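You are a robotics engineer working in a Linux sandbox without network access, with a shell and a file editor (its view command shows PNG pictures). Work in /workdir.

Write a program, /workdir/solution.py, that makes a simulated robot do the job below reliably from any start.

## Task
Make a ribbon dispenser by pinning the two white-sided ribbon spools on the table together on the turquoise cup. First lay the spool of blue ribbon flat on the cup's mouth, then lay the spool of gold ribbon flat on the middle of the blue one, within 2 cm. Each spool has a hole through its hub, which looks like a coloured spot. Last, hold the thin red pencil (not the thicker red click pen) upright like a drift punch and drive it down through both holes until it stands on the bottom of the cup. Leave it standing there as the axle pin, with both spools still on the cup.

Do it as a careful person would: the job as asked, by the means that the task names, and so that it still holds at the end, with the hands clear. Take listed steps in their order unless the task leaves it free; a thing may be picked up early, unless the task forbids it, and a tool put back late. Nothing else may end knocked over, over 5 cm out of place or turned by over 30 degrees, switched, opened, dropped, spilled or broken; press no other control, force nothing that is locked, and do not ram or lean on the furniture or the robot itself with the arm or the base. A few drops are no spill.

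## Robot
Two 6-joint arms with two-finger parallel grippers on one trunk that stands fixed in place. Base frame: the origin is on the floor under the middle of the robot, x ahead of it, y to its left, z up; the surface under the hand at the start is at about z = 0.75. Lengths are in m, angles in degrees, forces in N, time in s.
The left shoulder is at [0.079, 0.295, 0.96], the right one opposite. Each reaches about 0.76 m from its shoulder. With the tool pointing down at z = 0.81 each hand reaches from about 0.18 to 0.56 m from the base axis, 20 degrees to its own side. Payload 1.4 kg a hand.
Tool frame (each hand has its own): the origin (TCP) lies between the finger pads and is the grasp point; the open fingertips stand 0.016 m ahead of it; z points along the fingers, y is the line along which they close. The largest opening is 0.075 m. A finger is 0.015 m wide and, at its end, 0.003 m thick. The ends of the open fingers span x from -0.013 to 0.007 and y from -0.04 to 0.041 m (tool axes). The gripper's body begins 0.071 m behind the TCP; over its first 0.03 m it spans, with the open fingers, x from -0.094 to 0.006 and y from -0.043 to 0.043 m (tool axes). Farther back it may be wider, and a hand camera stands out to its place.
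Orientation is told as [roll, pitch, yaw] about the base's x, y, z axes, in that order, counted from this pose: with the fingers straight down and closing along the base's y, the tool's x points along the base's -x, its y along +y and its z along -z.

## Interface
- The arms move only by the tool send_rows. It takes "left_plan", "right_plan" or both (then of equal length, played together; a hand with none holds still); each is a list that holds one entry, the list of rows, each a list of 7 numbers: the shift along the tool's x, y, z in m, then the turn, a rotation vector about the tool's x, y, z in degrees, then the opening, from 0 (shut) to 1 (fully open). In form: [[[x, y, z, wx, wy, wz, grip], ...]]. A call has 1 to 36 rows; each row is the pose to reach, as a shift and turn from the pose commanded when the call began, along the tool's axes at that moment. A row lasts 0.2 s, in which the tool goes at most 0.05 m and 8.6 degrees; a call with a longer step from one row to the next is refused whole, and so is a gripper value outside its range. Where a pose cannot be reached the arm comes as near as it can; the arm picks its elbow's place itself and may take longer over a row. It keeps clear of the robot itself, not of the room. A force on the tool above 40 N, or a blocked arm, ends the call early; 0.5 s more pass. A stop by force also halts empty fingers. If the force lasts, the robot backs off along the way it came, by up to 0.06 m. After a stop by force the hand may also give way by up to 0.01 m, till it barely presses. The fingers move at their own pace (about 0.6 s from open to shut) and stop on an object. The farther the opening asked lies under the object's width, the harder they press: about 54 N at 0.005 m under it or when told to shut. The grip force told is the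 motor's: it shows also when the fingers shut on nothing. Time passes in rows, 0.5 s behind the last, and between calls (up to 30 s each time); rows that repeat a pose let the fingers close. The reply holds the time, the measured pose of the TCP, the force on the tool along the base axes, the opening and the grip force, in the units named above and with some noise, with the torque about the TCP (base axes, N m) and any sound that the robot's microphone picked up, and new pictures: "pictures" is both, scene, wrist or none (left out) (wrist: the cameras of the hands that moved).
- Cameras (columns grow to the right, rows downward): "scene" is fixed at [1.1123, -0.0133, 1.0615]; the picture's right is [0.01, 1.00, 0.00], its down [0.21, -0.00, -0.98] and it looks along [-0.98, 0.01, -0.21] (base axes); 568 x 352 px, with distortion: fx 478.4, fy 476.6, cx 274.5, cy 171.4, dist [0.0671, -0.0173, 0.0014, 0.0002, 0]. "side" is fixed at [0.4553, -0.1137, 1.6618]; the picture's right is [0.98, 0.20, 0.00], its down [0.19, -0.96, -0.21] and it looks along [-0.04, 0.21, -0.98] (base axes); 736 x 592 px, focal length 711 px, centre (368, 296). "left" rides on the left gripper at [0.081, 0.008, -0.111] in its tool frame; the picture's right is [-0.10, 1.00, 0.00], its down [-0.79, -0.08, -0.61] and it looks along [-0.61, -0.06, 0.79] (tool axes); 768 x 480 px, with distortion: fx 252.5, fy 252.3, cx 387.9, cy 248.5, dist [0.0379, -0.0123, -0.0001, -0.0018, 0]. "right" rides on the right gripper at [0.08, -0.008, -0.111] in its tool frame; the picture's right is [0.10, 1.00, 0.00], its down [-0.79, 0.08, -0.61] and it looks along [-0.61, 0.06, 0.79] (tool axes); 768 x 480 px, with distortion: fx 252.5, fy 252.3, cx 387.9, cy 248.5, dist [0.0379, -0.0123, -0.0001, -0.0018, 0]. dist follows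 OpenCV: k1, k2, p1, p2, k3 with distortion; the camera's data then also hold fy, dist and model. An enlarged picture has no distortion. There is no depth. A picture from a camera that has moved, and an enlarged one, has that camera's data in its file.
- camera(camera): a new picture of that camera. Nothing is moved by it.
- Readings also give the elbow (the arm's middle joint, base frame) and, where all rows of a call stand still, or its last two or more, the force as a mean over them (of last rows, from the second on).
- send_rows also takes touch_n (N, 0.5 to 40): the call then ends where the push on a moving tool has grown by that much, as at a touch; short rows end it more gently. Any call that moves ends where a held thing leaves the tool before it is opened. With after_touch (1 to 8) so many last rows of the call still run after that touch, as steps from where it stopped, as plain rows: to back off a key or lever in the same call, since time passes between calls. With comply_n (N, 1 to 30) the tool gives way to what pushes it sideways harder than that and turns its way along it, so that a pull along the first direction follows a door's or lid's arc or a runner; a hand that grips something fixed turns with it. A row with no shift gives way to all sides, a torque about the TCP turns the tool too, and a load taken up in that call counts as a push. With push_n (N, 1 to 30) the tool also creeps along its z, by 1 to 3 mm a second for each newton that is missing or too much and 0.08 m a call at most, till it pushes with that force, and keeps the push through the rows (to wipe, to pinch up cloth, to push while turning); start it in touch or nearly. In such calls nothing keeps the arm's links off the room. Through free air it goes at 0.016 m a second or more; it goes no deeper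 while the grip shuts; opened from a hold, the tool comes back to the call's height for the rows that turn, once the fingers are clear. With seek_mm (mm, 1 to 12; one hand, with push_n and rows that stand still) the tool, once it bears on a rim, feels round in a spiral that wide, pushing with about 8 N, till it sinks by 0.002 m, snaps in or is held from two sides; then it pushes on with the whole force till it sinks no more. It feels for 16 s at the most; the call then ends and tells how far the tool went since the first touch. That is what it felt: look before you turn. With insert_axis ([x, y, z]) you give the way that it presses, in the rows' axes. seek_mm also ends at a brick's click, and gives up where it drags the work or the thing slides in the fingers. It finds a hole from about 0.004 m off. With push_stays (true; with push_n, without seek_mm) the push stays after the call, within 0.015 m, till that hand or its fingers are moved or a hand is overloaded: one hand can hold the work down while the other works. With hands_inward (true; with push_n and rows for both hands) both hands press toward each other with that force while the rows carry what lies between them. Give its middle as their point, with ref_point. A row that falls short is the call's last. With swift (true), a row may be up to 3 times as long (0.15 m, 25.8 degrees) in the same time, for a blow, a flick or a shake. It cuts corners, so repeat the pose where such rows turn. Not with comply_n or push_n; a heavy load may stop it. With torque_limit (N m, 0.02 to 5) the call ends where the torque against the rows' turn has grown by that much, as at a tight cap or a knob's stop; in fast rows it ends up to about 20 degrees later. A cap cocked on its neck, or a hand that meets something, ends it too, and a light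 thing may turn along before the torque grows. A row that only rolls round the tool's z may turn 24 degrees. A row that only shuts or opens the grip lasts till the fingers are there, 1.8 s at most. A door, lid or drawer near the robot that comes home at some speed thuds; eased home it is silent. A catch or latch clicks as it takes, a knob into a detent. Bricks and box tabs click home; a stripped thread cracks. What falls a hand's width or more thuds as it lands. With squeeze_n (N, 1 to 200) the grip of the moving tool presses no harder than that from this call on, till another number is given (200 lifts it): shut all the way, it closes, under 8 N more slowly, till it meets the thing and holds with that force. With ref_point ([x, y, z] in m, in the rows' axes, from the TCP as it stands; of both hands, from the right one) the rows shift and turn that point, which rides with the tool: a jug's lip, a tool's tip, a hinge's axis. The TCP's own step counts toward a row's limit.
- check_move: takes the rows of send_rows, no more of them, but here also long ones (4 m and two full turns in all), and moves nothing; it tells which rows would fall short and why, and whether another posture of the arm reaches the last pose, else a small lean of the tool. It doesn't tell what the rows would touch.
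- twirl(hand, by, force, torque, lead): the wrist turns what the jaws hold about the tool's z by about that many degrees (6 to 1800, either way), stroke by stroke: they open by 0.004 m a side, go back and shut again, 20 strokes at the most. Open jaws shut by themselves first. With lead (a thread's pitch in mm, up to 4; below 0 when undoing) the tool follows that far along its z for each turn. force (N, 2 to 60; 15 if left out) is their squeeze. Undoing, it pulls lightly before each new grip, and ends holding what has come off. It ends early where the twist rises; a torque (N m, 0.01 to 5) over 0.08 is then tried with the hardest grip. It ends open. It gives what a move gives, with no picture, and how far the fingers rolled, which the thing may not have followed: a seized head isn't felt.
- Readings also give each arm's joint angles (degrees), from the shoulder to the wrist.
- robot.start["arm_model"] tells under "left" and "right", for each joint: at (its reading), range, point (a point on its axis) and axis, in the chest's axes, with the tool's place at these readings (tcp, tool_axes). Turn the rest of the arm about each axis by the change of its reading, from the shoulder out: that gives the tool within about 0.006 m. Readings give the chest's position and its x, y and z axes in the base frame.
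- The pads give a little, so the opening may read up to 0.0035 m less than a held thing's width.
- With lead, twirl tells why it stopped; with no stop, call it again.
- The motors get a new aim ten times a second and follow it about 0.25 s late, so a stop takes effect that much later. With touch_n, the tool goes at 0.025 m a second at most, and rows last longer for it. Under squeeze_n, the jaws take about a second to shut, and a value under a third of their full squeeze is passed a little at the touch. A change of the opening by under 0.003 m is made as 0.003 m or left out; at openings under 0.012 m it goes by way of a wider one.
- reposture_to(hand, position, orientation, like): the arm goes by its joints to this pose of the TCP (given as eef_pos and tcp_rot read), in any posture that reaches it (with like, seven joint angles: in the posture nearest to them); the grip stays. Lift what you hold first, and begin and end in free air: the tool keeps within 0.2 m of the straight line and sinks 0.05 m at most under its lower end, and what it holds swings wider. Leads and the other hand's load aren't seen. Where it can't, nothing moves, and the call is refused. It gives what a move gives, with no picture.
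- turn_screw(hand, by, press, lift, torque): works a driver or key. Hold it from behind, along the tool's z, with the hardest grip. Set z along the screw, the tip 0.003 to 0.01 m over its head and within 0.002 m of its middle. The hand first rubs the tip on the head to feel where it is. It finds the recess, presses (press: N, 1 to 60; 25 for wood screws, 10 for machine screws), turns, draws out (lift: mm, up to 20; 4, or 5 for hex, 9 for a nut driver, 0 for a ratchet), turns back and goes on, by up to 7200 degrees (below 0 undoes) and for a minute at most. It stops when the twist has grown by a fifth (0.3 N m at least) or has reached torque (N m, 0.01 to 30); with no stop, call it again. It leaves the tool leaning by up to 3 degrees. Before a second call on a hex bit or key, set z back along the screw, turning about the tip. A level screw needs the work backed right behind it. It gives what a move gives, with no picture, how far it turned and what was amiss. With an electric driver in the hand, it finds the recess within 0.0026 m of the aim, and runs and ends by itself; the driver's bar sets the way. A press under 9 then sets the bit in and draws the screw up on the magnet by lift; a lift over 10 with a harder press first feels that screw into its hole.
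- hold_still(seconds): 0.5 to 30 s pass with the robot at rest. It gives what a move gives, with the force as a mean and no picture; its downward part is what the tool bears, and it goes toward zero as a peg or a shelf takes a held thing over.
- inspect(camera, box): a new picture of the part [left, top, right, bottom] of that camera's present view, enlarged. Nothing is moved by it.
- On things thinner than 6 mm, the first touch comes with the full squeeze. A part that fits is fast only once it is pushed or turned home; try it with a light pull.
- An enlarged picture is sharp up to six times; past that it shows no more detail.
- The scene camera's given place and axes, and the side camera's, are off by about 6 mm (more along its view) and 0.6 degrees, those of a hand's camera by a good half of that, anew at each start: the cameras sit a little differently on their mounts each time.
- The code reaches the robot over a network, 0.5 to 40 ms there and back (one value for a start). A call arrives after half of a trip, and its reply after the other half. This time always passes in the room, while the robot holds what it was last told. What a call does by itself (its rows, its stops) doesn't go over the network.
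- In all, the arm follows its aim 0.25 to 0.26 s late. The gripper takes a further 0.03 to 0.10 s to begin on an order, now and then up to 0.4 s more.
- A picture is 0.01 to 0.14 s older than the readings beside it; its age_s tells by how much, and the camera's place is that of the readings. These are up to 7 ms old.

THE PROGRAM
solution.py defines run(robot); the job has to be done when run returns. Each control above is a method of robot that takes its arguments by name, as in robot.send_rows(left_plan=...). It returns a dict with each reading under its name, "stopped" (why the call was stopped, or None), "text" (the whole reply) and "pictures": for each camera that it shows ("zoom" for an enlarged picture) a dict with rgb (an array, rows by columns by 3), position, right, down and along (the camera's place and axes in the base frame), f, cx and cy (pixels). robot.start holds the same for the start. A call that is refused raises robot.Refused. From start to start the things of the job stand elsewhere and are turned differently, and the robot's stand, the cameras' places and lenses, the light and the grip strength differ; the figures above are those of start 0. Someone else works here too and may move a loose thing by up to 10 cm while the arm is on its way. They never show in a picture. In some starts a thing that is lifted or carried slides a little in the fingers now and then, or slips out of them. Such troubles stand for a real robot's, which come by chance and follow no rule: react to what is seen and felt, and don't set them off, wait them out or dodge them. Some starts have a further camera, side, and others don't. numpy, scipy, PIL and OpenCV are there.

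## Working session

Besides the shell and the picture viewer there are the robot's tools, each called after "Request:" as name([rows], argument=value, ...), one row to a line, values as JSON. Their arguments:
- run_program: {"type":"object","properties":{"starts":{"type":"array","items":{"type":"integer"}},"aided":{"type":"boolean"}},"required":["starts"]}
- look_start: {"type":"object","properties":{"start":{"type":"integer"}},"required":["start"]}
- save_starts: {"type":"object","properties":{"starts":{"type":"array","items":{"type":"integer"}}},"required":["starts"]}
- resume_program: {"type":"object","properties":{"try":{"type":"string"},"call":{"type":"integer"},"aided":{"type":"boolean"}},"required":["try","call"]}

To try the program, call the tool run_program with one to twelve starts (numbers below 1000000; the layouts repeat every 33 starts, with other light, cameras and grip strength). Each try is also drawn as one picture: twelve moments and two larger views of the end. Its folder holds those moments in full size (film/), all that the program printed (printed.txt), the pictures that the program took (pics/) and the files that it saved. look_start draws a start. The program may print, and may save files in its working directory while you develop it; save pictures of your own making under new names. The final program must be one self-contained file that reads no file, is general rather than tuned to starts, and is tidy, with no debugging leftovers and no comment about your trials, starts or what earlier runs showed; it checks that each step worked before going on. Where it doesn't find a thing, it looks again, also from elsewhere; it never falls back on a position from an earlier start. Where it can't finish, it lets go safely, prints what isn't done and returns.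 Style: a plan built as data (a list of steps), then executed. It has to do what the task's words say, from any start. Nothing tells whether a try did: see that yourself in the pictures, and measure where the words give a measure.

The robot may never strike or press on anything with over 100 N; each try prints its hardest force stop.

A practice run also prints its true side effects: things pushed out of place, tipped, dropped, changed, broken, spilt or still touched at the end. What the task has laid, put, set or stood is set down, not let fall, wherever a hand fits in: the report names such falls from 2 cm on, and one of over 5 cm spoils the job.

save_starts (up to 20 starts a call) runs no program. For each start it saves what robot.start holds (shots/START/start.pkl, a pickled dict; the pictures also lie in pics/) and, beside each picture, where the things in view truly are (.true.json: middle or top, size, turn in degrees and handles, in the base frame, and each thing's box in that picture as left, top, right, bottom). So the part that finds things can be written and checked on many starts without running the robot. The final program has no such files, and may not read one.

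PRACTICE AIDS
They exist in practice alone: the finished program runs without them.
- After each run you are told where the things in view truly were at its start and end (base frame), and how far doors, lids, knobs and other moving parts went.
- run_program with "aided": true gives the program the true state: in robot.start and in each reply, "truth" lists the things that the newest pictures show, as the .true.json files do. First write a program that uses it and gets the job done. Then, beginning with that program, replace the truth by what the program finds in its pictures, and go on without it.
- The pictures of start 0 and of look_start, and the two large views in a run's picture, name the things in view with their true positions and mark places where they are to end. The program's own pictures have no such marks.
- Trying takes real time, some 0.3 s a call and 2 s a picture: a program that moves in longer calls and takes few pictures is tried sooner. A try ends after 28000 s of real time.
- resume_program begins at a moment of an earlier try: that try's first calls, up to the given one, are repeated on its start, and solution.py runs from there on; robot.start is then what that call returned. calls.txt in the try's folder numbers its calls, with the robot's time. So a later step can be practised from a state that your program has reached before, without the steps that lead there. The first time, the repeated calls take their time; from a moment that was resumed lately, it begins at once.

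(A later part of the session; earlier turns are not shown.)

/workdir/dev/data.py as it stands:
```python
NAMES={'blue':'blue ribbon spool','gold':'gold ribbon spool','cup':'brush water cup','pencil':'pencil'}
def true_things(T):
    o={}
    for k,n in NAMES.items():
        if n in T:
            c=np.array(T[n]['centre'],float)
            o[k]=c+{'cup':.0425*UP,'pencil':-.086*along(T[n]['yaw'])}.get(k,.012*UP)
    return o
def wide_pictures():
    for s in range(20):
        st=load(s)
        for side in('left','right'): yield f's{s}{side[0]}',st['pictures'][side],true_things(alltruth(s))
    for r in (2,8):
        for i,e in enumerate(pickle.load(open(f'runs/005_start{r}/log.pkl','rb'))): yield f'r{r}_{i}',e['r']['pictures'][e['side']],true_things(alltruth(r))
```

```bash
cd /workdir; cat src/f_plan.py src/g_job.py
```

```text
# ---------------------------------------------------------------- choosing grips, spots and paths

# A way to hold a thing: the hand's lean, its heading counted from the thing's direction, the thing in the tool frame.
Grip = namedtuple('Grip', 'name lean turn held cost')
# A hand takes a thing heading one way and brings it to a spot (None: where it belongs), heading another.
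Move = namedtuple('Move', 'score hand grip take_direction spot put_direction slack', defaults=[0.])

DIRECTIONS = np.arange(-180., 180, 10)
# Poses that have to be free around a pick or a put, as (back, up) from it.
SPOOL_APPROACH = [(0, 0), (.02, 0), (.04, 0), (.045, .05), (.06, .12), (0, .035)]
PENCIL_APPROACH = [(0, 0), (0, .03), (.02, .07), (.06, .13)]
DRIVING_APPROACH = [(0, 0), (.03, 0), (.07, 0), (0, .08), (0, .165)]
# Where no grip keeps the usual distances, they are lessened by these.
SLACKS = (0, .004, .012)
PENCIL_OPENING = .028
PENCIL_IN_CUP = TABLE_Z + CUP_FLOOR + PENCIL_LENGTH


def fingertip_depth(lean):
    return .016 * np.cos(np.radians(lean)) + .0055 * abs(np.sin(np.radians(lean)))


def spool_grips(name):
    """Fingers on both sides of the rim, their tips a little above the spool's underside."""
    return [Grip(name, lean, 0, Thing(np.array([.0045, 0, SPOOL_H - .0035 - fingertip_depth(lean)]) @ leaning(0, lean),
                                      UP @ leaning(0, lean)), abs(lean - 32) / 50 + .3 * (lean > 45))
            for lean in (20, 26, 32, 38, 44, 50)]


def pencil_grip(lean, from_eraser, turn=0):
    """Fingertips on the table astride the shaft; with no turn the tip points to the camera's side."""
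    to_tip = -along(turn)
    eraser = (PENCIL_R - fingertip_depth(lean)) * UP - from_eraser * to_tip
    return Grip('pencil', lean, turn, Thing(eraser @ leaning(0, lean), to_tip @ leaning(0, lean)), abs(lean - 8) / 60)


DRIVING_GRIPS = [pencil_grip(lean, .022) for lean in (-8, 0, 8, 14)]
SHIFTING_GRIPS = [pencil_grip(lean, place, turn) for lean in (0, 15, 30, 45) for place in (.06, .086, .115)
                  for turn in (0, 180)]


def direction_of(pencil):
    return heading_of(-pencil.axis)


def hand_pose(grip, at, direction, upright=False):
    """The tool's pose when the thing in this grip is at a place."""
    axes = leaning(direction + grip.turn, grip.lean + 90 * upright)
    return at - turned(axes, grip.held.at), axes


def rate(table, hand, grip, at, directions, ignore, upright=False, slack=0.):
    """Scores for working at places in directions: room in the joints and about the hand; -inf where impossible."""
    is_pencil = grip.name == 'pencil'
    approach = DRIVING_APPROACH if upright else PENCIL_APPROACH if is_pencil else SPOOL_APPROACH
    positions, axes = hand_pose(grip, at[..., None, :], directions, upright)
    ahead = along(directions + grip.turn)
    q = np.array([hand.solve(positions - back * ahead + up * UP, axes) for back, up in approach])
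    room = joint_room(q).min(0)
    scores, reachable = np.full(room.shape, -np.inf), room > max(5 - 800 * slack, 1.5)
    if reachable.any():
        clear = table.clearance(hand, q[:, reachable], PENCIL_OPENING if is_pencil else FULL_OPENING,
                                ignore=(grip.name, *ignore), near_table=True).min(0)
        needed, wanted = (.004, .012) if upright else (.006, .025)
        scores[reachable] = np.where(clear > needed - slack, np.minimum(clear / wanted, 1), -np.inf)
        scores[reachable] += .6 * np.minimum(room[reachable] / 20, 1) + room[reachable] / 600 - grip.cost
    return scores


def options(table, grips, at, directions, ignore, slack, upright=False):
    """The hands and grips that can work at a place, as {(hand, index of the grip): (score, best direction)}."""
    found = {}
    for hand in table.hands:
        for index, grip in enumerate(grips):
            scores = rate(table, hand, grip, at, directions, ignore, upright, slack)
            if np.isfinite(scores.max()):
                distrust = .3 * table.failed_grips[hand, grip.name, grip.lean, grip.turn]
                found[hand, index] = scores.max() - distrust, directions[scores.argmax()]
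    return found


def free_spots(table, name):
    """Places on the mat for a thing's `at`, and in which directions it has room to lie there."""
    spots = table_grid(.03, TABLE_Z + (PENCIL_R if name == 'pencil' else SPOOL_H)).reshape(-1, 3)
    spots = spots[table.on_mat(spots)]
    if name == 'pencil':
        covered = np.linspace(0, -.9 * PENCIL_LENGTH, 7)[:, None] * along(DIRECTIONS)[:, None]
    else:
        covered = np.tile(ring(-SPOOL_H / 2 * UP, SPOOL_R, 8), (len(DIRECTIONS), 1, 1))
    covered = spots[:, None, None] + covered
    free = table.on_mat(covered).all(2) & (table.room_at(covered, [name]).min(2) > .025)
    return spots[free.any(1)], free[free.any(1)]


def spot_scores(table, hand, grip, spots, free):
    scores = np.full(free.shape, -np.inf)
    for index in np.flatnonzero(free.any(0)):
        scores[free[:, index], index] = rate(table, hand, grip, spots[free[:, index]], DIRECTIONS[[index]], ())[:, 0]
    return scores


def weakest(*scores):
    """The score of a chain of tasks: mostly that of its weakest."""
    scores = np.array(np.broadcast_arrays(*scores))
    return .6 * scores.min(0) + .4 * scores.mean(0)


def best_of(found, count):
    """The best few options of each hand."""
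    ranked = sorted(found, key=lambda key: -found[key][0])
    return [key for index, key in enumerate(ranked) if sum(other[0] is key[0] for other in ranked[:index]) < count]


def relay_moves(table, name, takes, grips, onward_options):
    """Moves to a free spot from which one of the onward (score, hand, grip) can carry on; any spot if there is none."""
    thing, is_pencil = table.things[name], name == 'pencil'
    spots, free = free_spots(table, name)
    onward = np.where(free & (not onward_options), 1.6, -np.inf)
    for score, hand, grip in onward_options:
        scores = weakest(spot_scores(table, hand, grip, spots, free), score)
        onward = np.maximum(onward, scores if is_pencil else scores.max(1, keepdims=True))
    effort = level_distance(spots, thing.at)[:, None] / 2
    effort = effort + is_pencil * np.abs((DIRECTIONS - direction_of(thing) + 180) % 360 - 180) / 900
    for hand, index in best_of(takes, 2) if len(spots) else ():
        take_score, take_direction = takes[hand, index]
        put_scores = spot_scores(table, hand, grips[index], spots, free & np.isfinite(onward))
        scores = np.minimum(weakest(take_score, put_scores, onward), onward) - effort - .25
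        spot, direction = np.unravel_index(scores.argmax(), scores.shape)
        yield Move(scores.max(), hand, grips[index], take_direction, spots[spot], DIRECTIONS[direction])


def choose_move(table, name, goal, supports):
    """The best way to bring a thing to its goal, or else to a spot from which that can be done.

    Without a goal the thing is only put out of the way.
    """
    thing, is_pencil = table.things[name], name == 'pencil'
    directions = np.array([direction_of(thing)]) if is_pencil else DIRECTIONS
    grips, shifting = (DRIVING_GRIPS, SHIFTING_GRIPS) if is_pencil else [spool_grips(name)] * 2
    beneath = under(table.things, name)
    for slack in SLACKS:
        puts = {} if goal is None else options(table, grips, goal, DIRECTIONS, supports, slack, is_pencil)
        takes = options(table, grips, thing.at, directions, beneath, slack)
        moves = [Move(weakest(takes[key][0], puts[key][0]), key[0], grips[key[1]], takes[key][1], None, puts[key][1])
                 for key in takes if key in puts]
        if (puts or goal is None) and max((move.score for move in moves), default=0) < 1:
            onward = [(puts[hand, index][0], hand, grips[index]) for hand, index in best_of(puts, 2)]
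            takes = options(table, shifting, thing.at, directions, beneath, slack)
            moves += relay_moves(table, name, takes, shifting, onward)
        moves = [move for move in moves if np.isfinite(move.score)]
        if moves:
            return max(moves, key=lambda move: move.score)._replace(slack=slack)
    raise Setback(f'no hand has room to move the {name}')


def travel(table, hand, position, axes, step=.02):
    """Go to a pose by the shortest of some paths that keeps clear of everything and crosses above the cup's height."""
    start, goal = hand.read_joints(), hand.solve(position, axes)
    if joint_room(goal) < 0:
        raise Setback(f'the {hand.side} hand cannot reach there')

    def raised(q, height, inward):
        at, turn = hand.pose(q)
        at = at + max(height - at[2], 0) * UP - inward * along(q[0])
        return [q for q in [hand.solve(at, turn)] if joint_room(q) > 1]

    paths = [[goal]]
    for height in (.85, .88, .91, .94, .98, 1.02, 1.08):
        for inward in (0, .07):
            up, down = raised(start, height, inward), raised(goal, height, inward)
            paths += [up + [goal], down + [goal], up + down + [goal]]

    def cost(path):
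        q = np.concatenate([np.linspace(a, b, 9) for a, b in zip([start, *path], path)])
        clear = np.minimum(table.clearance(hand, q, hand.gap(), hand.load), table.between_arms(hand, q) - .01)
        crowding = max(min(.03, clear[0], clear[-1]) - clear.min() - .002, 0)
        steps = np.diff(hand.pose(q)[0], axis=0)
        centres, radii, _ = hand.balls(q[1:], hand.gap(), hand.load)
        dip = np.maximum(TABLE_Z + CUP_H + .015 - (centres[..., 2] - radii).min(1), 0)
        length = np.linalg.norm(steps, axis=1).sum() + 100 * dip @ np.linalg.norm(steps[:, :2], axis=1)
        return length + .02 * len(path) + 40 * crowding, clear.min() - min(0, clear[0], clear[-1])

    costs = [cost(path) for path in paths]
    best = min(range(len(paths)), key=costs.__getitem__)
    if costs[best][1] < -.004:
        raise Setback(f'no clear way for the {hand.side} hand')
    hand.follow(paths[best], step)


# ---------------------------------------------------------------- looking, taking and putting down

# Poses of the left hand as (position, heading, lean); the right hand's are their mirror images.
PARK = ((.33, .36, 1.02), 0, 20)
VIEWPOINTS = [((.36, .27, 1.02), -22, 15), ((.42, .05, 1.02), -12, 26), ((.50, .17, 1.02), -32, 32)]
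FURTHER_VIEWPOINTS = [((.31, .14, .99), -50, 10), ((.36, .34, 1.), 30, 18), ((.44, .05, 1.), -70, 35),
                      ((.54, .22, 1.), 15, 38)]
SQUEEZE = 30
GAP_WHEN_HOLDING = {'blue': (.058, .073), 'gold': (.058, .073), 'pencil': (.003, .0105)}


class Job:
    """The two hands, and what they can do with any of the things."""

    def __init__(self, robot):
        self.robot = robot
        self.hands = [Hand(robot, side) for side in ('right', 'left')]
        self.table = Table(self.hands)
        self.things = self.table.things
        self.unsure, self.glimpsed = set(NAMES), set()
        self.times_missed = Counter()
        self.cup_in_scene = None
        self.mapped = False
        self.move = None

    def held(self):
        return {hand.load.name for hand in self.hands if hand.load}

    def other(self, hand):
        return self.hands[hand is self.hands[0]]

    def go_to_viewpoint(self, hand, viewpoint):
        (x, y, z), heading, lean = viewpoint
        mirror = 1 if hand.side == 'left' else -1
        position = np.array([x, mirror * y, z])
        if np.linalg.norm(hand.pose()[0] - position) > .04:
            travel(self.table, hand, position, leaning(mirror * heading, lean), .03)

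    def park(self, hand):
        hand.back_off()
        self.go_to_viewpoint(hand, PARK)

    def recognise(self, hand, view, name, sighted):
        """A spool or the cup in a view, about where it was or else where it was sighted beyond doubt; or None."""
        fits = []
        if name in self.things and self.table.shown(view, name, self.things[name]) > .35:
            fits.append(fit_body(view, BODIES[name], self.things[name], .006, .008, 1.5))
        if sighted and self.table.shown(view, name, sighted) > .7:
            if name in self.unsure or sighted.quality > .66 and self.table.in_order(hand, name, sighted):
                fits.append(sighted)
        return max((fit for fit in fits if fit.quality > GOOD_FIT), key=lambda fit: fit.quality, default=None)

    def look(self, hand):
        """Take in all that a hand's camera shows.

        Returns the view, the joint readings that go with it, and the names of what should show in it but does not.
        """
        view, q = hand.view()
        if hand.load:
            view.hide(outline(hand.load.name, hand.in_world(hand.load.held)))
        sighted, found, missing, passed = {**find_cup(view), **find_spools(view)}, {}, set(), self.held()
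        for name in ('gold', 'blue', 'cup'):
            if name in passed:
                continue
            thing, known = self.recognise(hand, view, name, sighted.get(name)), self.things.get(name)
            if thing:
                if name != 'cup' and (not known or abs(thing.at[2] - known.at[2]) > .018 * self.table.slack(hand)):
                    self.assume_pile(name, thing)
                found[name] = thing
                self.glimpsed |= {name, *under(self.things, name)}
                if self.table.in_order(hand, name, thing):
                    self.unsure -= {name, *under(self.things, name)}
            elif known and self.table.shown(view, name, known) > .6:
                missing.add(name)
            if thing or name not in self.unsure:
                passed.update(under(self.things, name))
        self.table.note(hand, q, view, found)
        pencil = {} if 'pencil' in self.held() else find_pencil(view)
        if not pencil and 'pencil' in self.unsure and 'gold' in found and under(self.things, 'gold'):
            pencil = find_standing_pencil(view, self.things['gold'].at)
        self.things.update(pencil)
        self.unsure -= set(pencil)
        return view, q, missing

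    def assume_pile(self, name, top):
        """A spool up on the cup hides what is under it: that is taken to be in line until it is measured."""
        height = top.at[2] - TABLE_Z - CUP_H
        pile = [name, *(spool for spool in RIBBON_R if spool != name and height > 1.5 * SPOOL_H), 'cup']
        for index, each in enumerate(pile if height > .005 else [name]):
            self.table.forget(each)
            self.things[each] = Thing(top.at - index * SPOOL_H * UP, UP, 0)

    def scene_view(self):
        return View(self.robot.camera(camera='scene')['pictures']['scene'])

    def cup_has_left(self):
        """Whether the scene camera shows the cup in a new place, and another one than is believed."""
        cup = find_cup(self.scene_view()).get('cup')
        if not cup or cup.quality < .72 or 'cup' not in self.things:
            return False
        before, self.cup_in_scene = self.cup_in_scene, cup
        is_new = not before or level_distance(cup.at, before.at) > .02
        return is_new and level_distance(cup.at, self.things['cup'].at) > .03

    def check(self, hand):
        """Look again, for somebody may have moved something; returns the view."""
        view, _, missing = self.look(hand)
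        self.doubt(missing | ({'cup', *piled_with(self.things, 'cup')} if self.cup_has_left() else set()))
        return view

    def doubt(self, names):
        """Call for a search for things that are not in their place, unless that has been a false alarm before."""
        self.times_missed.update(names)
        self.unsure |= {name for name in names if self.times_missed[name] <= 2}
        if self.unsure:
            raise Replan('looking again for: ' + ', '.join(sorted(self.unsure)))

    def survey(self):
        """Look from one viewpoint after the other until everything is found."""
        shots, self.glimpsed = [], set()
        for viewpoints in (VIEWPOINTS, FURTHER_VIEWPOINTS):
            for hand in sorted(self.hands, key=lambda hand: hand.load is not None):
                for viewpoint in viewpoints:
                    if self.unsure or not self.mapped:
                        self.park(self.other(hand))
                        self.go_to_viewpoint(hand, viewpoint)
                        shots.append((hand, *self.look(hand)[:2]))
            if not self.mapped:
                for hand, view, q in shots:
                    view.origin, view.axes = hand.camera_pose(q)
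                self.table.map_clutter([(view, .007) for _, view, _ in shots] + [(self.scene_view(), .018)])
                self.mapped = True
        for name in self.unsure - self.glimpsed:
            self.table.forget(name)
        self.unsure = set()

    def measure(self, hand, names, calibrate=False):
        """Measure spools or the cup, the topmost first, in one enlarged picture."""
        held = hand.load and hand.load.name
        guesses = {name: hand.in_world(hand.load.held) if name == held else self.things[name] for name in names}
        view, q = hand.view(np.concatenate([outline(name, guess) + shift for name, guess in guesses.items()
                                            for shift in ring(0, .006, 4)]))
        found = {}
        for name, guess in guesses.items():
            found[name] = fit_body(view, BODIES[name], guess, .004, .007, 1.5)
            if found[name].quality < .42:
                raise Setback(f'the {name} is not where it should be')
            view.hide(outline(name, found[name]))
        if held in found:
            hand.load = hand.load._replace(held=hand.in_tool(found.pop(held)))
        if calibrate:
            self.table.note(hand, q, view, found)
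        else:
            self.table.update(found)

    def pose_for(self, grip, thing, direction, back=0., up=0.):
        """The tool's pose with a thing so gripped, or that far back and up from it."""
        _, axes = hand_pose(grip, thing.at, direction)
        axes = turn_between(axes @ grip.held.axis, thing.axis) @ axes
        return thing.at - axes @ grip.held.at - back * along(direction + grip.turn) + up * UP, axes

    def look_before_taking(self, move, expected):
        """See that the thing is still where the move was planned for, with room about it."""
        name, direction = move.grip.name, move.take_direction
        view = self.check(move.hand)
        thing = self.things[name]
        if name == 'pencil':
            refined = refine_pencil(view, thing)
            if not refined:
                self.doubt({name})
            thing = self.things[name] = refined or thing
            direction = direction_of(thing)
        score, = rate(self.table, move.hand, move.grip, thing.at, np.array([direction]), under(self.things, name),
                      slack=move.slack + .003)
        in_place = np.linalg.norm(thing.at - expected.at) < .025 and angle_between(thing.axis, expected.axis) < 15
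        if not in_place or np.isinf(score):
            raise Replan(f'things about the {name} are not as they were')

    def close_on(self, hand, grip):
        hand.grip(0, squeeze_n=SQUEEZE)
        hand.load = grip
        self.check_hold(hand)
        self.table.forget(grip.name)

    def holds(self, hand):
        return hand.load and GAP_WHEN_HOLDING[hand.load.name][0] < hand.gap() < GAP_WHEN_HOLDING[hand.load.name][1]

    def check_hold(self, hand):
        if not self.holds(hand):
            raise Setback(f'the {hand.load.name} is not in the {hand.side} hand')

    def let_go(self, hand, opening):
        self.things[hand.load.name] = hand.in_world(hand.load.held)
        hand.load = None
        hand.grip(opening)

    def take(self, move):
        hand = move.hand
        self.park(self.other(hand))
        if hand.opening != FULL_OPENING:
            hand.grip(FULL_OPENING)
        (self.take_pencil if move.grip.name == 'pencil' else self.take_spool)(move)
        hand.back_off()
        self.check_hold(hand)

    def take_spool(self, move):
        """Slide the open fingers in from behind, for they are barely wider than the spool."""
        hand, grip, name = move.hand, move.grip, move.grip.name
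        expected = self.things[name]

        def pose(back, up):
            return self.pose_for(grip, self.things[name], move.take_direction, back, up)

        travel(self.table, hand, *pose(.06, .12))
        self.look_before_taking(move, expected)
        hand.settle(*pose(.045, .05), within=.004, step=.015, tries=2)
        self.look_before_taking(move, expected)
        self.measure(hand, [name], calibrate=True)
        hand.way_out = [pose(.04, .04)]
        for _ in range(3):
            hand.settle(*pose(.04, 0))
            self.measure(hand, [name])
            hand.settle(*pose(0, 0), within=.0015, tries=3)
            self.measure(hand, [name])
            if np.linalg.norm(hand.in_tool(self.things[name]).at - grip.held.at) < .004:
                lifted = pose(0, .035)
                self.close_on(hand, grip._replace(held=hand.in_tool(self.things[name])))
                hand.way_out = [lifted]
                return
        raise Setback(f'the {name} spool does not come between the fingers')

    def take_pencil(self, move):
        hand, grip = move.hand, move.grip
        expected = self.things['pencil']

        def pose(back, up):
            return self.pose_for(grip, self.things['pencil'], direction_of(self.things['pencil']), back, up)

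        travel(self.table, hand, *pose(.06, .13))
        self.look_before_taking(move, expected)
        hand.opening = PENCIL_OPENING
        for up in (.05, .018):
            hand.settle(*pose(0, up), within=.002, step=.015, tries=3)
            hand.way_out = [pose(0, .05)]
            picture, q = hand.take(outline('pencil', self.things['pencil']))
            pencil = refine_pencil(View(picture, hand.camera_pose(q)), self.things['pencil'])
            if pencil is None and up > .02:
                raise Setback('the pencil is not where it should be')
            self.things['pencil'] = pencil or self.things['pencil']
        hand.touch_down(*pose(0, 0))
        self.close_on(hand, grip)

    def put_down(self, hand, spot, direction):
        """Set what a hand holds down on the mat."""
        is_pencil = hand.load.name == 'pencil'
        there = Thing(spot, -along(direction) if is_pencil else UP)
        travel(self.table, hand, *self.pose_for(hand.load, there, direction, up=.035))
        if not is_pencil:
            self.measure(hand, [hand.load.name])
        self.check_hold(hand)
        hand.way_out = [self.pose_for(hand.load, there, direction, 0 if is_pencil else .03, .04)]
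        hand.touch_down(*self.pose_for(hand.load, there, direction))
        self.let_go(hand, PENCIL_OPENING if is_pencil else FULL_OPENING)
        hand.back_off()

    def put_anywhere(self, hand):
        """Set what a hand holds down on the nearest free spot."""
        spots, free = free_spots(self.table, hand.load.name)
        scores = spot_scores(self.table, hand, hand.load, spots, free)
        scores = np.minimum(scores, 1.3) + scores / 20 - level_distance(spots, hand.pose()[0])[:, None]
        if not np.isfinite(scores).any():
            raise Setback(f'no room to put the {hand.load.name} down')
        spot, direction = np.unravel_index(scores.argmax(), scores.shape)
        self.put_down(hand, spots[spot], DIRECTIONS[direction])

    def empty_hands(self):
        for hand in self.hands:
            if hand.load:
                self.park(self.other(hand))
                self.put_anywhere(hand)

    def fetch(self, name, goal, supports=()):
        """Take a thing for its goal and return the move; None if something had to be put down on the table first."""
        if self.held():
            if self.held() == {name} and goal is not None and self.move and self.move.spot is None:
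                self.park(self.other(self.move.hand))
                return self.move
            self.empty_hands()
            return None
        move = self.move = choose_move(self.table, name, goal, supports)
        self.take(move)
        if move.spot is None:
            return move
        self.put_down(move.hand, move.spot, move.put_direction)
        return None

    def recover(self):
        """After a setback: back off, look for everything anew and free the hands."""
        if self.move:
            self.table.failed_grips[self.move.hand, self.move.grip.name, self.move.grip.lean, self.move.grip.turn] += 1
            self.move = None
        for hand in self.hands:
            if hand.opening == 0 and not self.holds(hand):
                hand.load = None
                hand.grip(FULL_OPENING)
            hand.back_off()
        self.unsure = set(NAMES) - self.held()
        self.survey()
        self.empty_hands()
```

```bash
cd /workdir; cat src/h_steps.py; cat dev/dbg.py
```

```text
# ---------------------------------------------------------------- the steps of the job

def choose_direction(job, hand, goal, supports):
    """The hand's best direction for bringing what it holds to a goal."""
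    upright = hand.load.name == 'pencil'
    for slack in SLACKS:
        scores = rate(job.table, hand, job.move.grip, goal, DIRECTIONS, supports, upright, slack)
        if np.isfinite(scores).any():
            return DIRECTIONS[(scores + .1 * (DIRECTIONS == job.move.put_direction)).argmax()]
    raise Setback(f'no room to bring the {hand.load.name} to its place')


def hover_over(job, hand, support):
    """Bring the held spool over its support and see that this is still there; returns the hand's direction."""
    goal = job.things[support].at + SPOOL_H * UP
    direction = choose_direction(job, hand, goal, ('cup', support))
    travel(job.table, hand, *job.pose_for(hand.load, Thing(goal, UP), direction, up=.035))
    job.check_hold(hand)
    job.check(hand)
    if level_distance(job.things[support].at, goal) > .02:
        raise Replan(f'the {support} is not where it was')
    return direction


def lay_spool(job, name, support):
    things = job.things
    for other in RIBBON_R:
        if other not in (name, support) and other in things and {name, support} & set(under(things, other)):
            job.fetch(other, None)
            return
    move = job.fetch(name, things[support].at + SPOOL_H * UP, ('cup', support))
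    if move is None:
        return
    hand = move.hand
    direction = hover_over(job, hand, support)
    job.measure(hand, [name, support], calibrate=True)

    def pose(back, up):
        return job.pose_for(grip, Thing(things[support].at + SPOOL_H * UP, UP), direction, back, up)

    for _ in range(4):
        for up in (.008, 0):
            grip = hand.load
            hand.way_out = [pose(0, .035)]
            hand.settle(*pose(0, up), within=.001 if up else .002, tries=4 if up else 2)
            job.check_hold(hand)
            job.measure(hand, [name, support])
        miss = hand.in_world(hand.load.held).at - things[support].at - SPOOL_H * UP
        if np.hypot(*miss[:2]) < .003 and miss[2] < .003:
            break
    else:
        raise Setback(f'the {name} spool does not come to lie on the {support}')
    hand.way_out = [pose(.025, .025), pose(.045, .05)]
    job.let_go(hand, FULL_OPENING)
    hand.back_off()
    job.measure(hand, [name, support])


def watching_directions(job, watcher, driver):
    """Directions from which the free hand can watch the pencil; first the one most across the scene camera's."""
    hub = job.things['gold'].at
    q = watcher.solve(*watching_pose(hub, DIRECTIONS))
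    usable = joint_room(q) > 5
    usable[usable] = np.minimum(job.table.clearance(watcher, q[usable], FULL_OPENING),
                                job.table.between_arms(watcher, q[usable])) > .015
    if driver.load:
        usable &= along(DIRECTIONS) @ driver.pose()[1][:, 2] < .35
    if not usable.any():
        raise Setback('the pile cannot be watched')
    across = np.abs(np.sin(np.radians(DIRECTIONS - heading_of(hub - job.robot.start['pictures']['scene']['position']))))
    first = DIRECTIONS[np.where(usable, np.minimum(across, .9) + joint_room(q) / 200, -1).argmax()]
    return [first, DIRECTIONS[np.where(usable, np.abs(np.sin(np.radians(DIRECTIONS - first))), -1).argmax()]]


def watching_pose(hub, direction):
    return hub - .1 * along(direction) + .095 * UP, leaning(direction, 45)


def sight_shaft(view, hub, shortest):
    """The camera's place and the ends of the red shaft, all counted from the gold hub as this picture shows it."""
    gold = fit_body(view, BODIES['gold'], Thing(hub, UP), .008, .008, 1)
    shaft = upright_shaft(view, gold.at, shortest) if gold.quality > .45 else None
    return shaft and np.array([view.origin, *shaft]) - gold.at


def locate_shaft(job, watcher, directions, shortest=.025):
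    """The lower and upper end of the red shaft, counted from the gold hub, by crossing two views of it."""
    hub = job.things['gold'].at
    region = np.concatenate([ring(hub + height * UP, .05, 8) for height in (-.03, .12)])
    sights = []
    for eye in ('hand', 'scene', 'hand from elsewhere'):
        if eye == 'scene':
            box = box_around(View(job.robot.start['pictures']['scene']), region, 6)
            view = View(job.robot.inspect(camera='scene', box=box)['pictures']['zoom'])
        else:
            if eye != 'hand':
                directions.reverse()
                travel(job.table, watcher, *watching_pose(hub, directions[0]))
            picture, q = watcher.take(region)
            view = View(picture, watcher.camera_pose(q))
        sights += [sight for sight in [sight_shaft(view, hub, shortest)] if sight is not None]
        if len(sights) < 2:
            continue
        eyes, lows, highs = np.moveaxis(sights, 1, 0)
        normals = unit(np.cross(lows - eyes, highs - eyes))
        if np.linalg.svd(normals[:, :2])[1].min() > .35:
            heights = np.array([0, .1])
            places = np.linalg.lstsq(normals[:, :2], np.sum(normals * eyes, 1)[:, None] - normals[:, 2:] * heights,
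                                     rcond=None)[0]
            foot, head = np.c_[places.T, heights]
            return [crossing(foot, unit(head - foot), eyes[0], unit(end - eyes[0])) for end in (lows[0], highs[0])]
    raise Setback('the pencil cannot be made out over the spools')


def crossing(point, direction, eye, ray):
    """The point of a line that a ray comes nearest to."""
    return point + direction * np.linalg.lstsq(np.c_[direction, -ray], eye - point, rcond=None)[0][0]


def watch_pile(job, watcher):
    """Bring the free hand to where it sees the pile well, and measure the pile."""
    hub = job.things['gold'].at
    directions = watching_directions(job, watcher, job.other(watcher))
    travel(job.table, watcher, *watching_pose(hub, directions[0]))
    job.check(watcher)
    if level_distance(job.things['gold'].at, hub) > .02:
        raise Replan('the pile is not where it was')
    job.measure(watcher, ['gold', 'blue', 'cup'])
    if not (lies_on(job.things, 'gold', 'blue') and lies_on(job.things, 'blue', 'cup')):
        raise Setback('the spools do not lie in line on the cup')
    return directions


def note_standing_pencil(job, watcher, directions):
    low, high = locate_shaft(job, watcher, directions, shortest=.01)
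    down = unit(low - high)
    job.things['pencil'] = Thing(job.things['gold'].at + high - PENCIL_CAP * down, down)


def drive_pencil(job, name, support):
    things = job.things
    if name in things and things[name].axis[2] < -.5:
        raise Setback('the pencil stands up, but not on the bottom of the cup')
    move = job.fetch(name, np.r_[things[support].at[:2], PENCIL_IN_CUP])
    if move is None:
        return
    hand, watcher, held = move.hand, job.other(move.hand), move.grip.held
    hub = things[support].at
    direction = choose_direction(job, hand, np.r_[hub[:2], PENCIL_IN_CUP], ())
    floor = -(CUP_H + 2 * SPOOL_H - CUP_FLOOR)

    def pose(tip_height):
        axes = hand_pose(move.grip, hub, direction, upright=True)[1]
        axes = turn_between(axes @ held.axis, -UP) @ axes
        return hub + (tip_height + PENCIL_LENGTH) * UP - axes @ held.at, axes

    travel(job.table, hand, *pose(.035))
    job.check_hold(hand)
    directions = watch_pile(job, watcher)
    between_holes = (things['blue'].at - things[support].at) * [.5, .5, 0]
    height = .035
    for next_height in (.01, -.035, -.08, floor + .012):
        for _ in range(4):
            job.check_hold(hand)
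            low, high = locate_shaft(job, watcher, directions)
            down, believed = unit(low - high), hand.in_world(held)
            gripped = believed.at + PENCIL_CAP * believed.axis
            over_hub = low + down * (gripped[2] - hub[2] - low[2]) / down[2]
            hub = gripped - over_hub + between_holes
            tip = low + (PENCIL_LENGTH - PENCIL_CAP - PENCIL_PAINT) * down
            length = np.linalg.norm(tip - over_hub) if height > 0 else PENCIL_LENGTH - PENCIL_CAP
            if length < PENCIL_LENGTH - PENCIL_CAP - .011:
                raise Setback('the pencil is held too far from its end to reach the bottom')
            held = hand.in_tool(Thing(gripped + (length - PENCIL_LENGTH) * down, down))
            hand.load = hand.load._replace(held=held)
            at_hole = low - down * low[2] / down[2]
            if level_distance(at_hole, between_holes) < .002 and angle_between(down, -UP) < 1.5:
                break
            hand.settle(*pose(height))
        else:
            raise Setback('the pencil does not come into line with the holes')
        hand.way_out = [pose(.035)]
        for height in np.linspace(height, next_height, int((height - next_height) / .012) + 2)[1:]:
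            if hand.nudge(*pose(height)) > .006:
                raise Setback('the pencil meets something on its way down')
    if not hand.touch_down(*pose(floor), beyond=.011):
        raise Setback('the pencil does not reach the bottom of the cup')
    job.check_hold(hand)
    position, axes = hand.pose()
    hand.way_out = [(position - .07 * along(direction) + .01 * UP, axes)]
    job.let_go(hand, .04)
    hand.back_off()
    job.measure(watcher, ['gold', 'blue', 'cup'])
    note_standing_pencil(job, watcher, directions)


def lies_on(things, name, support):
    """Whether a spool lies flat on its support, and until it is pinned also near enough its middle for that."""
    if name not in things or support not in things:
        return False
    spool, base = things[name], things[support]
    within = .018 if stands_in(things, 'pencil', 'gold') else .014 if support == 'cup' else .009
    return (level_distance(spool.at, base.at) < within and abs(spool.at[2] - base.at[2] - SPOOL_H) < .008
            and angle_between(spool.axis, UP) < 6)


def stands_in(things, name, support):
    if name not in things or support not in things or things[name].axis[2] > -.9:
        return False
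    pencil, hub = things[name], things[support].at
    at_hub = pencil.at + pencil.axis * (hub[2] - pencil.at[2]) / pencil.axis[2]
    sticking_out = PENCIL_LENGTH + CUP_FLOOR - CUP_H - 2 * SPOOL_H
    return level_distance(at_hub, hub) < HUB_R and abs(pencil.at[2] - hub[2] - sticking_out) < .015


# ---------------------------------------------------------------- the plan

Step = namedtuple('Step', 'title action is_done thing support')

PLAN = [Step('lay the blue spool on the cup', lay_spool, lies_on, 'blue', 'cup'),
        Step('lay the gold spool on the blue one', lay_spool, lies_on, 'gold', 'blue'),
        Step('drive the pencil down through both hubs', drive_pencil, stands_in, 'pencil', 'gold')]
MOST_ROUNDS, MOST_SETBACKS = 40, 4


def run(robot):
    job = Job(robot)

    def steps_left():
        return [step for step in PLAN if not step.is_done(job.things, step.thing, step.support)]

    setbacks, upset = 0, False
    for _ in range(MOST_ROUNDS):
        try:
            if upset:
                job.recover()
                upset = False
            job.survey()
            if not steps_left() or setbacks >= MOST_SETBACKS:
                break
            step = steps_left()[0]
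            if not {step.thing, step.support} <= {*job.things, *job.held()}:
                raise Setback(f'cannot find all that is needed to {step.title}')
            step.action(job, step.thing, step.support)
        except Replan as change:
            print(change)
        except (Setback, robot.Refused) as trouble:
            print(trouble)
            setbacks, upset = setbacks + 1, True
            if setbacks > MOST_SETBACKS + 1:
                break
    for clear_away in (job.empty_hands, *(partial(job.park, hand) for hand in job.hands)):
        try:
            clear_away()
        except (Setback, robot.Refused) as trouble:
            print(trouble)
    for step in steps_left():
        print('Not done:', step.title)


# ======== development logging (not part of the final program)
import pickle as _pk, os as _os
np.set_printoptions(precision=1,suppress=True,linewidth=170)
_F=open('trace.txt','w');_J=[];_T={};_LOG=[];_N=[0]
_NAMES={'blue ribbon spool':'blue','gold ribbon spool':'gold','brush water cup':'cup','pencil':'pencil'}
def _p(*a):
    print('%6.1f'%max(h.reply['time_s'] for h in _J[0].hands),'#%d'%_N[0],*a,file=_F,flush=True)
def _i(v): return str(np.round(np.array(v)*1e3).astype(int).tolist()).replace(' ','')
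def _t(t): return f"{t.at*1e3} tilt {np.degrees(t.axis[:2])} q{t.quality:.2f}"
def _tr(*names): return ' '.join(f"TRUE {n} {_i(_T[n]['centre'])} y{_T[n]['yaw']:.0f} t{_T[n].get('tilt')}" for n in names if n in _T)
class _Rob:
    def __init__(s,r): s.r=r; s.Refused=r.Refused; s.start=r.start; s.see(r.start)
    def see(s,rep):
        tr=rep.get('truth') or []
        if isinstance(tr,dict): tr=tr.get('things',tr)
        for x in tr:
            if isinstance(x,dict) and x.get('name') in _NAMES:
                k=_NAMES[x['name']]
                if k in _T and _J and not any(h.load and h.load.name==k for h in _J[0].hands) and np.linalg.norm(np.subtract(x['centre'],_T[k]['centre']))>.004: _p('!! MOVED',k,_i(_T[k]['centre']),_i(x['centre']))
                _T[k]=x
    def __getattr__(s,n):
        def f(**k):
            _N[0]+=1; rep=getattr(s.r,n)(**k); s.see(rep)
            if rep.get('stopped') and _J: _p('STOP',rep['stopped'])
            return rep
        return f
_run=run
def run(robot):
    try: _run(_Rob(robot))
    finally: _pk.dump(_LOG,open('log.pkl','wb'))
def _wrap(owner,name,after):
    get,put=(owner.__getitem__,owner.__setitem__) if isinstance(owner,dict) else (lambda n:getattr(owner,n),lambda n,v:setattr(owner,n,v))
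    try: f=get(name)
    except (KeyError,AttributeError): return
    def g(*a,**k):
        try: r=f(*a,**k)
        except Exception as e:
            if _J: _p(name,'raised',repr(e)[:150])
            raise
        try: after(r,*a,**k)
        except Exception as e: print('dbg',name,repr(e),file=_F)
        return r
    put(name,g)
_wrap(Job,'__init__',lambda r,j,robot:_J.append(j))
_wrap(Job,'look',lambda r,j,h:_p('look',h.side,*[k+_i(v.at) for k,v in j.things.items()],'unsure' if j.unsure else '',*j.unsure,'off',h.offset))
_wrap(Job,'measure',lambda r,j,h,names,*x,**k:_p('measure',h.side,*[n+(' HELD '+_t(h.in_world(h.load.held))+f' tool {h.load.held.at*1e3} gap {h.gap()}' if h.load and h.load.name==n else ' '+_t(j.things[n])) for n in names],_tr(*names)))
_wrap(Job,'close_on',lambda r,j,h,g:_p('closed',g.name,h.gap(),h.reply[h.side+'_grasp_force']))
_wrap(Job,'let_go',lambda r,j,h,*o,**k:_p('let go'))
_wrap(Hand,'nudge',lambda r,h,p,a:_p('  nudge',_i(p),'err',(h.pose()[0]-p)*1e3,'F',h.reply[h.side+'_force']))
_wrap(Hand,'settle',lambda r,h,p,a,*x,**k:_p('  settle',_i(p),'err',(h.pose()[0]-p)*1e3,'%.1f'%np.linalg.norm(rotvec(a.T@h.pose()[1]))))
_wrap(Hand,'take',lambda r,h,around=None:_LOG.append(dict(call=_N[0],side=h.side,q=r[1],offset=h.offset.copy(),mount=h.mount,zoom=around is not None,gap=h.gap(),truth=dict(_T),load=h.load and (h.load.name,tuple(h.load.held)),things={k:tuple(v) for k,v in (_J[0].things if _J else {}).items()},position=r[0]['position'])))
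_wrap(globals(),'choose_move',lambda m,t,n,*a:_p('MOVE',n,'%.2f'%m.score,m.hand.side,'lean',m.grip.lean,'turn',m.grip.turn,'take %.0f'%m.take_direction,'spot',None if m.spot is None else _i(m.spot),'put',m.put_direction))
_wrap(globals(),'travel',lambda r,t,h,p,a,*x:_p('  travel',h.side,_i(p),'err',(h.pose()[0]-p)*1e3))
_wrap(globals(),'locate_shaft',lambda r,j,w,d,**k:_p('shaft',r[0]*1e3,r[1]*1e3,'dir',d,_tr('pencil','gold')))
_wrap(globals(),'refine_pencil',lambda r,v,p:_p('pencil',r and _t(r),_tr('pencil')))
_S=[]
_wrap(Job,'look',lambda r,j,h:_S.append((h.side,np.uint8(np.clip(r[0].rgb,0,255)),r[1])) if not j.mapped else r[2] and _p('  missing',*r[2]))
_wrap(Job,'cup_has_left',lambda r,j:r and _p('  cup has left',_i(j.cup_in_scene.at)))
def _save(r,t,views):
    _pk.dump(dict(shots=_S,hands={h.side:(h.offset,h.mount) for h in t.hands},things={k:tuple(v) for k,v in t.things.items()},scene=dict(t.hands[0].robot.start['pictures']['scene'],rgb=np.uint8(views[-1][0].rgb)),
      lens={h.side:{k:v for k,v in h.robot.start['pictures'][h.side].items() if k!='rgb'} for h in t.hands},clutter=t.to_clutter,mat=t.mat),open('survey.pkl','wb'))
_wrap(Table,'map_clutter',_save)
```

```bash
cd /workdir; cat dev/ev.sh; cat dev/t17.py; cat dev/logs.py; cat dev/ed.py; cat dev/mont.py; ls runs/018_start17 runs/018_start17/film; grep -n -E "#(8[5-9]|9[0-9]|10[0-5]) " runs/018_start17/trace.txt | cut -c1-220
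```

```text
#!/bin/bash
# key events of runs
for d in "$@"; do echo "== $d"; grep -E 'MOVE|raised|STOP|missing|cup has left' $d/trace.txt | cut -c1-140; done
# clutter map of saved surveys against the true album; usage: t17.py 'glob' [plan]
__name__='x';exec(open('/workdir/dev/sv.py').read());exec(open('/workdir/dev/data.py').read())
class R: pass
def rebuilt(d):
    s=int(d.split('start')[1]); S=pickle.load(open(d+'/survey.pkl','rb'))
    r=R(); r.start=load(s%33); job=Job(r); H={h.side:h for h in job.hands}
    for k,(o,m) in S['hands'].items(): H[k].offset,H[k].mount=o,m
    job.things.update({k:Thing(*v) for k,v in S['things'].items()})
    views=[]
    for side,rgb,q in S['shots']:
        v=View(dict(S['lens'][side],rgb=rgb),H[side].camera_pose(q)); v.rgb=np.float32(rgb); p,A=H[side].pose(q)
        for part in [*finger_outline(.072),np.array([(x, y, -.066) for x in (-.4, .006) for y in (-.07, .07)])]: v.hide(p+part@A.T)
        views.append((v,.007))
    views.append((View(S.get('scene') or r.start['pictures']['scene']),.018))
    job.table.map_clutter(views)
    return s,S,job
if len(sys.argv)>1:
  ims=[]
  for d in sorted(glob.glob(sys.argv[1])):
    s,S,job=rebuilt(d); T=alltruth(s%33); K=8
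    S['clutter']=job.table.to_clutter; S['mat']=job.table.mat; pickle.dump(S,open('/tmp/survey.pkl','wb')); _,im=show_survey('/tmp'); job.things.clear()
    P=lambda p:(int(((p[1]-WORK_LOW[1])/.01+.5)*K),int(((p[0]-WORK_LOW[0])/.01+.5)*K)); out=[]
    for n,v in T.items():
        if 'handles' in v and 'album' in n and 'tag' not in n:
            p=np.array(v['pivot']);h=np.array(v['handles'][0]); e=p+(h-p)*1.08; cv2.line(im,P(p),P(e),(0,160,0),1)
            out.append(job.table.room_at(np.r_[e[:2],.87][None])[0]*1e3)
    print(s,np.round(out).ravel())
    ims.append(im)
  mont(ims,'view/a.png',3 if len(ims)<7 else 4,500,320)
import sys; sys.path.insert(0,'/workdir/dev')
exec(open('/workdir/dev/lib.py').read())
def entries(d):
    """log entries of a dev run, each with its picture file and calibrated view"""
    L=pickle.load(open(d+'/log.pkl','rb')); files=[f for f in sorted(glob.glob(d+'/pics/*.png')) if not os.path.basename(f).startswith('000')]
    J=[json.load(open(f[:-4]+'.json')) for f in files]; k=0
    for e in L:
        while np.linalg.norm(np.subtract(J[k]['position'],e['position']))>2e-4 or ('zoom' in files[k])!=e['zoom']: k+=1
        e['file']=files[k];k+=1
        e['pose']=forward(e['side'],e['q']+e['offset']); p,A=e['pose']; e['cam']=(p+A@e['mount'][0],A@e['mount'][1])
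        yield e
def true_top(e,k):
    t=e['truth'][k]; c=np.array(t['centre'])
    return c+{'cup':.0425*UP,'pencil':-.086*along(t['yaw'])}.get(k,.012*UP)
def overlay(view,items,rgb=None):
    im=np.uint8(np.clip(view.rgb if rgb is None else rgb,0,255)).copy()
    for name,t,col in items:
        for p in view.pixels(body_edges(BODIES[name],t.at,t.axis,view.origin)[0]): cv2.circle(im,(int(p[0]*8+.5),int(p[1]*8+.5)),8,col,-1,cv2.LINE_AA,3)
    return im
def sub(f,a,b,new):
    f='/workdir/src/'+f; s=open(f).read(); i=s.index(a); j=s.index(b,i) if b else len(s); open(f,'w').write(s[:i]+new+s[j:])
def rep(f,a,b):
    f='/workdir/src/'+f; s=open(f).read(); assert s.count(a)==1,(s.count(a),a); open(f,'w').write(s.replace(a,b))
import sys
from PIL import Image,ImageDraw
def mont(files,out,cols=2,w=768,h=480):
    M=Image.new('RGB',(w*cols,h*((len(files)+cols-1)//cols)))
    for i,f in enumerate(files):
        im=Image.open(f) if isinstance(f,str) else Image.fromarray(f)
        s=min(w/im.width,h/im.height); im=im.convert('RGB').resize((int(im.width*s),int(im.height*s)),Image.LANCZOS)
        if isinstance(f,str): ImageDraw.Draw(im).text((2,2),f.split('/')[-1],fill=(255,255,0))
        M.paste(im,((i%cols)*w,(i//cols)*h))
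    M.save(out)
if __name__=='__main__':
    c,w,h=map(int,sys.argv[1].split(','))
    mont(sys.argv[2:],'/workdir/view/a.png',c,w,h)
runs/018_start17:
calls.txt
film
film.png
log.pkl
pics
printed.txt
solution.py
survey.pkl
trace.txt

runs/018_start17/film:
00_0s.png
01_28s.png
02_41s.png
03_59s.png
04_77s.png
05_95s.png
06_104s.png
07_129s.png
08_154s.png
09_190s.png
10_217s.png
11_263s.png
73: 140.0 #85   travel left [330,360,1020] err [-1.   0.2  1.3]
74: 144.7 #86   travel right [459,-218,903] err [ 1.2 -0.5 -0.5]
75: 144.7 #87 look right pencil[452,-26,760] cup[452,15,839] blue[452,12,864] gold[452,11,889]  off [ 0.7 -0.3 -0.4 -0.2 -0.8 -2.9]
76: 144.7 #88 pencil [451.3 -25.  760.1] tilt [  0.9 -57.3] q1.00 TRUE pencil [451,-120,760] y-90 t9
77: 148.4 #89   settle [453,-140,823] err [ 0.2  0.2 -0.5] 0.2
78: 148.4 #90 pencil [451.6 -22.  760. ] tilt [  0.8 -57.3] q1.00 TRUE pencil [451,-120,760] y-90 t9
79: 149.8 #91   settle [453,-137,791] err [-0.3 -0.5  0.7] 0.2
80: 149.8 #92 pencil [452.4 -20.3 760. ] tilt [  0.5 -57.3] q1.00 TRUE pencil [451,-120,760] y-90 t9
81: 153.6 #95   settle [453,-135,778] err [ 0.4  0.7 -0. ] 0.1
82: 155.1 #96   nudge [453,-135,773] err [-0.6 -0.6  2.8] F [-3.7, -0.6, 3.3]
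83: 158.0 #97 closed pencil 0.0062 29.2
84: 160.5 #98   settle [453,-137,823] err [0.4 0.9 0.9] 0.1
85: 160.5 #99 !! MOVED blue [451,-1,853] [452,4,853]
86: 160.5 #99 !! MOVED gold [451,-1,877] [453,6,877]
87: 165.5 #99   travel right [320,-115,808] err [ 0.1  0.3 -0.2]
88: 167.0 #100   settle [320,-115,778] err [-0.9 -0.2 -0.4] 0.3
89: 168.1 #101   nudge [320,-115,773] err [-0.2 -0.4  2.3] F [1.5, 0.6, 5.1]
90: 170.2 #102 let go
91: 172.3 #103   settle [320,-115,813] err [1.3 0.3 1. ] 0.4
92: 172.3 #103 MOVE pencil 1.28 right lean -8 turn 0 take 90 spot None put 70.0
93: 178.3 #105   travel right [320,-82,905] err [-0.8 -0.8  1. ]
```

```bash
cd /workdir; cat runs/018_start17/calls.txt | sed -n 88,104p | cut -c1-200; ls runs/018_start17/pics | sed -n 1,200p | tr '\n' ' '
```

```text
88 145.1 s camera
89 148.4 s send_rows
90 148.4 s inspect
91 149.8 s send_rows
92 149.8 s inspect
93 151.1 s send_rows
94 152.4 s send_rows
95 153.6 s send_rows
96 155.1 s send_rows
97 158.0 s send_rows
98 160.5 s send_rows
99 165.5 s send_rows
100 167.0 s send_rows
101 168.1 s send_rows
102 170.2 s send_rows
103 172.3 s send_rows
104 174.9 s send_rows
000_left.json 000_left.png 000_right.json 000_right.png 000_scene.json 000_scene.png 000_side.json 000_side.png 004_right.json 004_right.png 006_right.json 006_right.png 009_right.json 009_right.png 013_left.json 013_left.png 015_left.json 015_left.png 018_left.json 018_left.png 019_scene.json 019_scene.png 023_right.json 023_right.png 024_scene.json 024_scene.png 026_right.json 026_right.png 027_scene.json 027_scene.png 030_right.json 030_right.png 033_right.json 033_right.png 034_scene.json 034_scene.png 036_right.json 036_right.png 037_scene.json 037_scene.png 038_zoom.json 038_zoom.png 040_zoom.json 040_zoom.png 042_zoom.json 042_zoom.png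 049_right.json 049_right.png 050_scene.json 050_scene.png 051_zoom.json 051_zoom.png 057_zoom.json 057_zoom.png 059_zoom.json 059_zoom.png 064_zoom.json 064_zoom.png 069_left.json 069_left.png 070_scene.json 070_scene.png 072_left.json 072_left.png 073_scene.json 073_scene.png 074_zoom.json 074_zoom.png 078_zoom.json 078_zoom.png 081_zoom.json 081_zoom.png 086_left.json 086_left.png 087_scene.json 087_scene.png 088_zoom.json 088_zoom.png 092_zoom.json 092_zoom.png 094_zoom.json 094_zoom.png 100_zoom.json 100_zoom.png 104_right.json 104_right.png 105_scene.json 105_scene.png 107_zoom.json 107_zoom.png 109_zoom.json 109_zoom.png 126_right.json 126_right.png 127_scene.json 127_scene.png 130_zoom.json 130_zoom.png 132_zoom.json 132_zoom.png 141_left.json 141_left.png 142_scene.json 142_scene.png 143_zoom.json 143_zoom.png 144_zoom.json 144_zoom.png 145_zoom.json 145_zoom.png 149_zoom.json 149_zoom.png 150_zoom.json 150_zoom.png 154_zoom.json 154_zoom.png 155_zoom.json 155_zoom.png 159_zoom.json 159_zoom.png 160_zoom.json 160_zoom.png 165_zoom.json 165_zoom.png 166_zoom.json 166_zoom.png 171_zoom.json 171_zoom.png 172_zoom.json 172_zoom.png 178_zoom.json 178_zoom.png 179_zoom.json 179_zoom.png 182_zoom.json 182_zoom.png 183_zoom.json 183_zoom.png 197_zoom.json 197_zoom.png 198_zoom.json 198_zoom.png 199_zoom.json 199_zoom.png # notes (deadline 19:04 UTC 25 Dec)
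```

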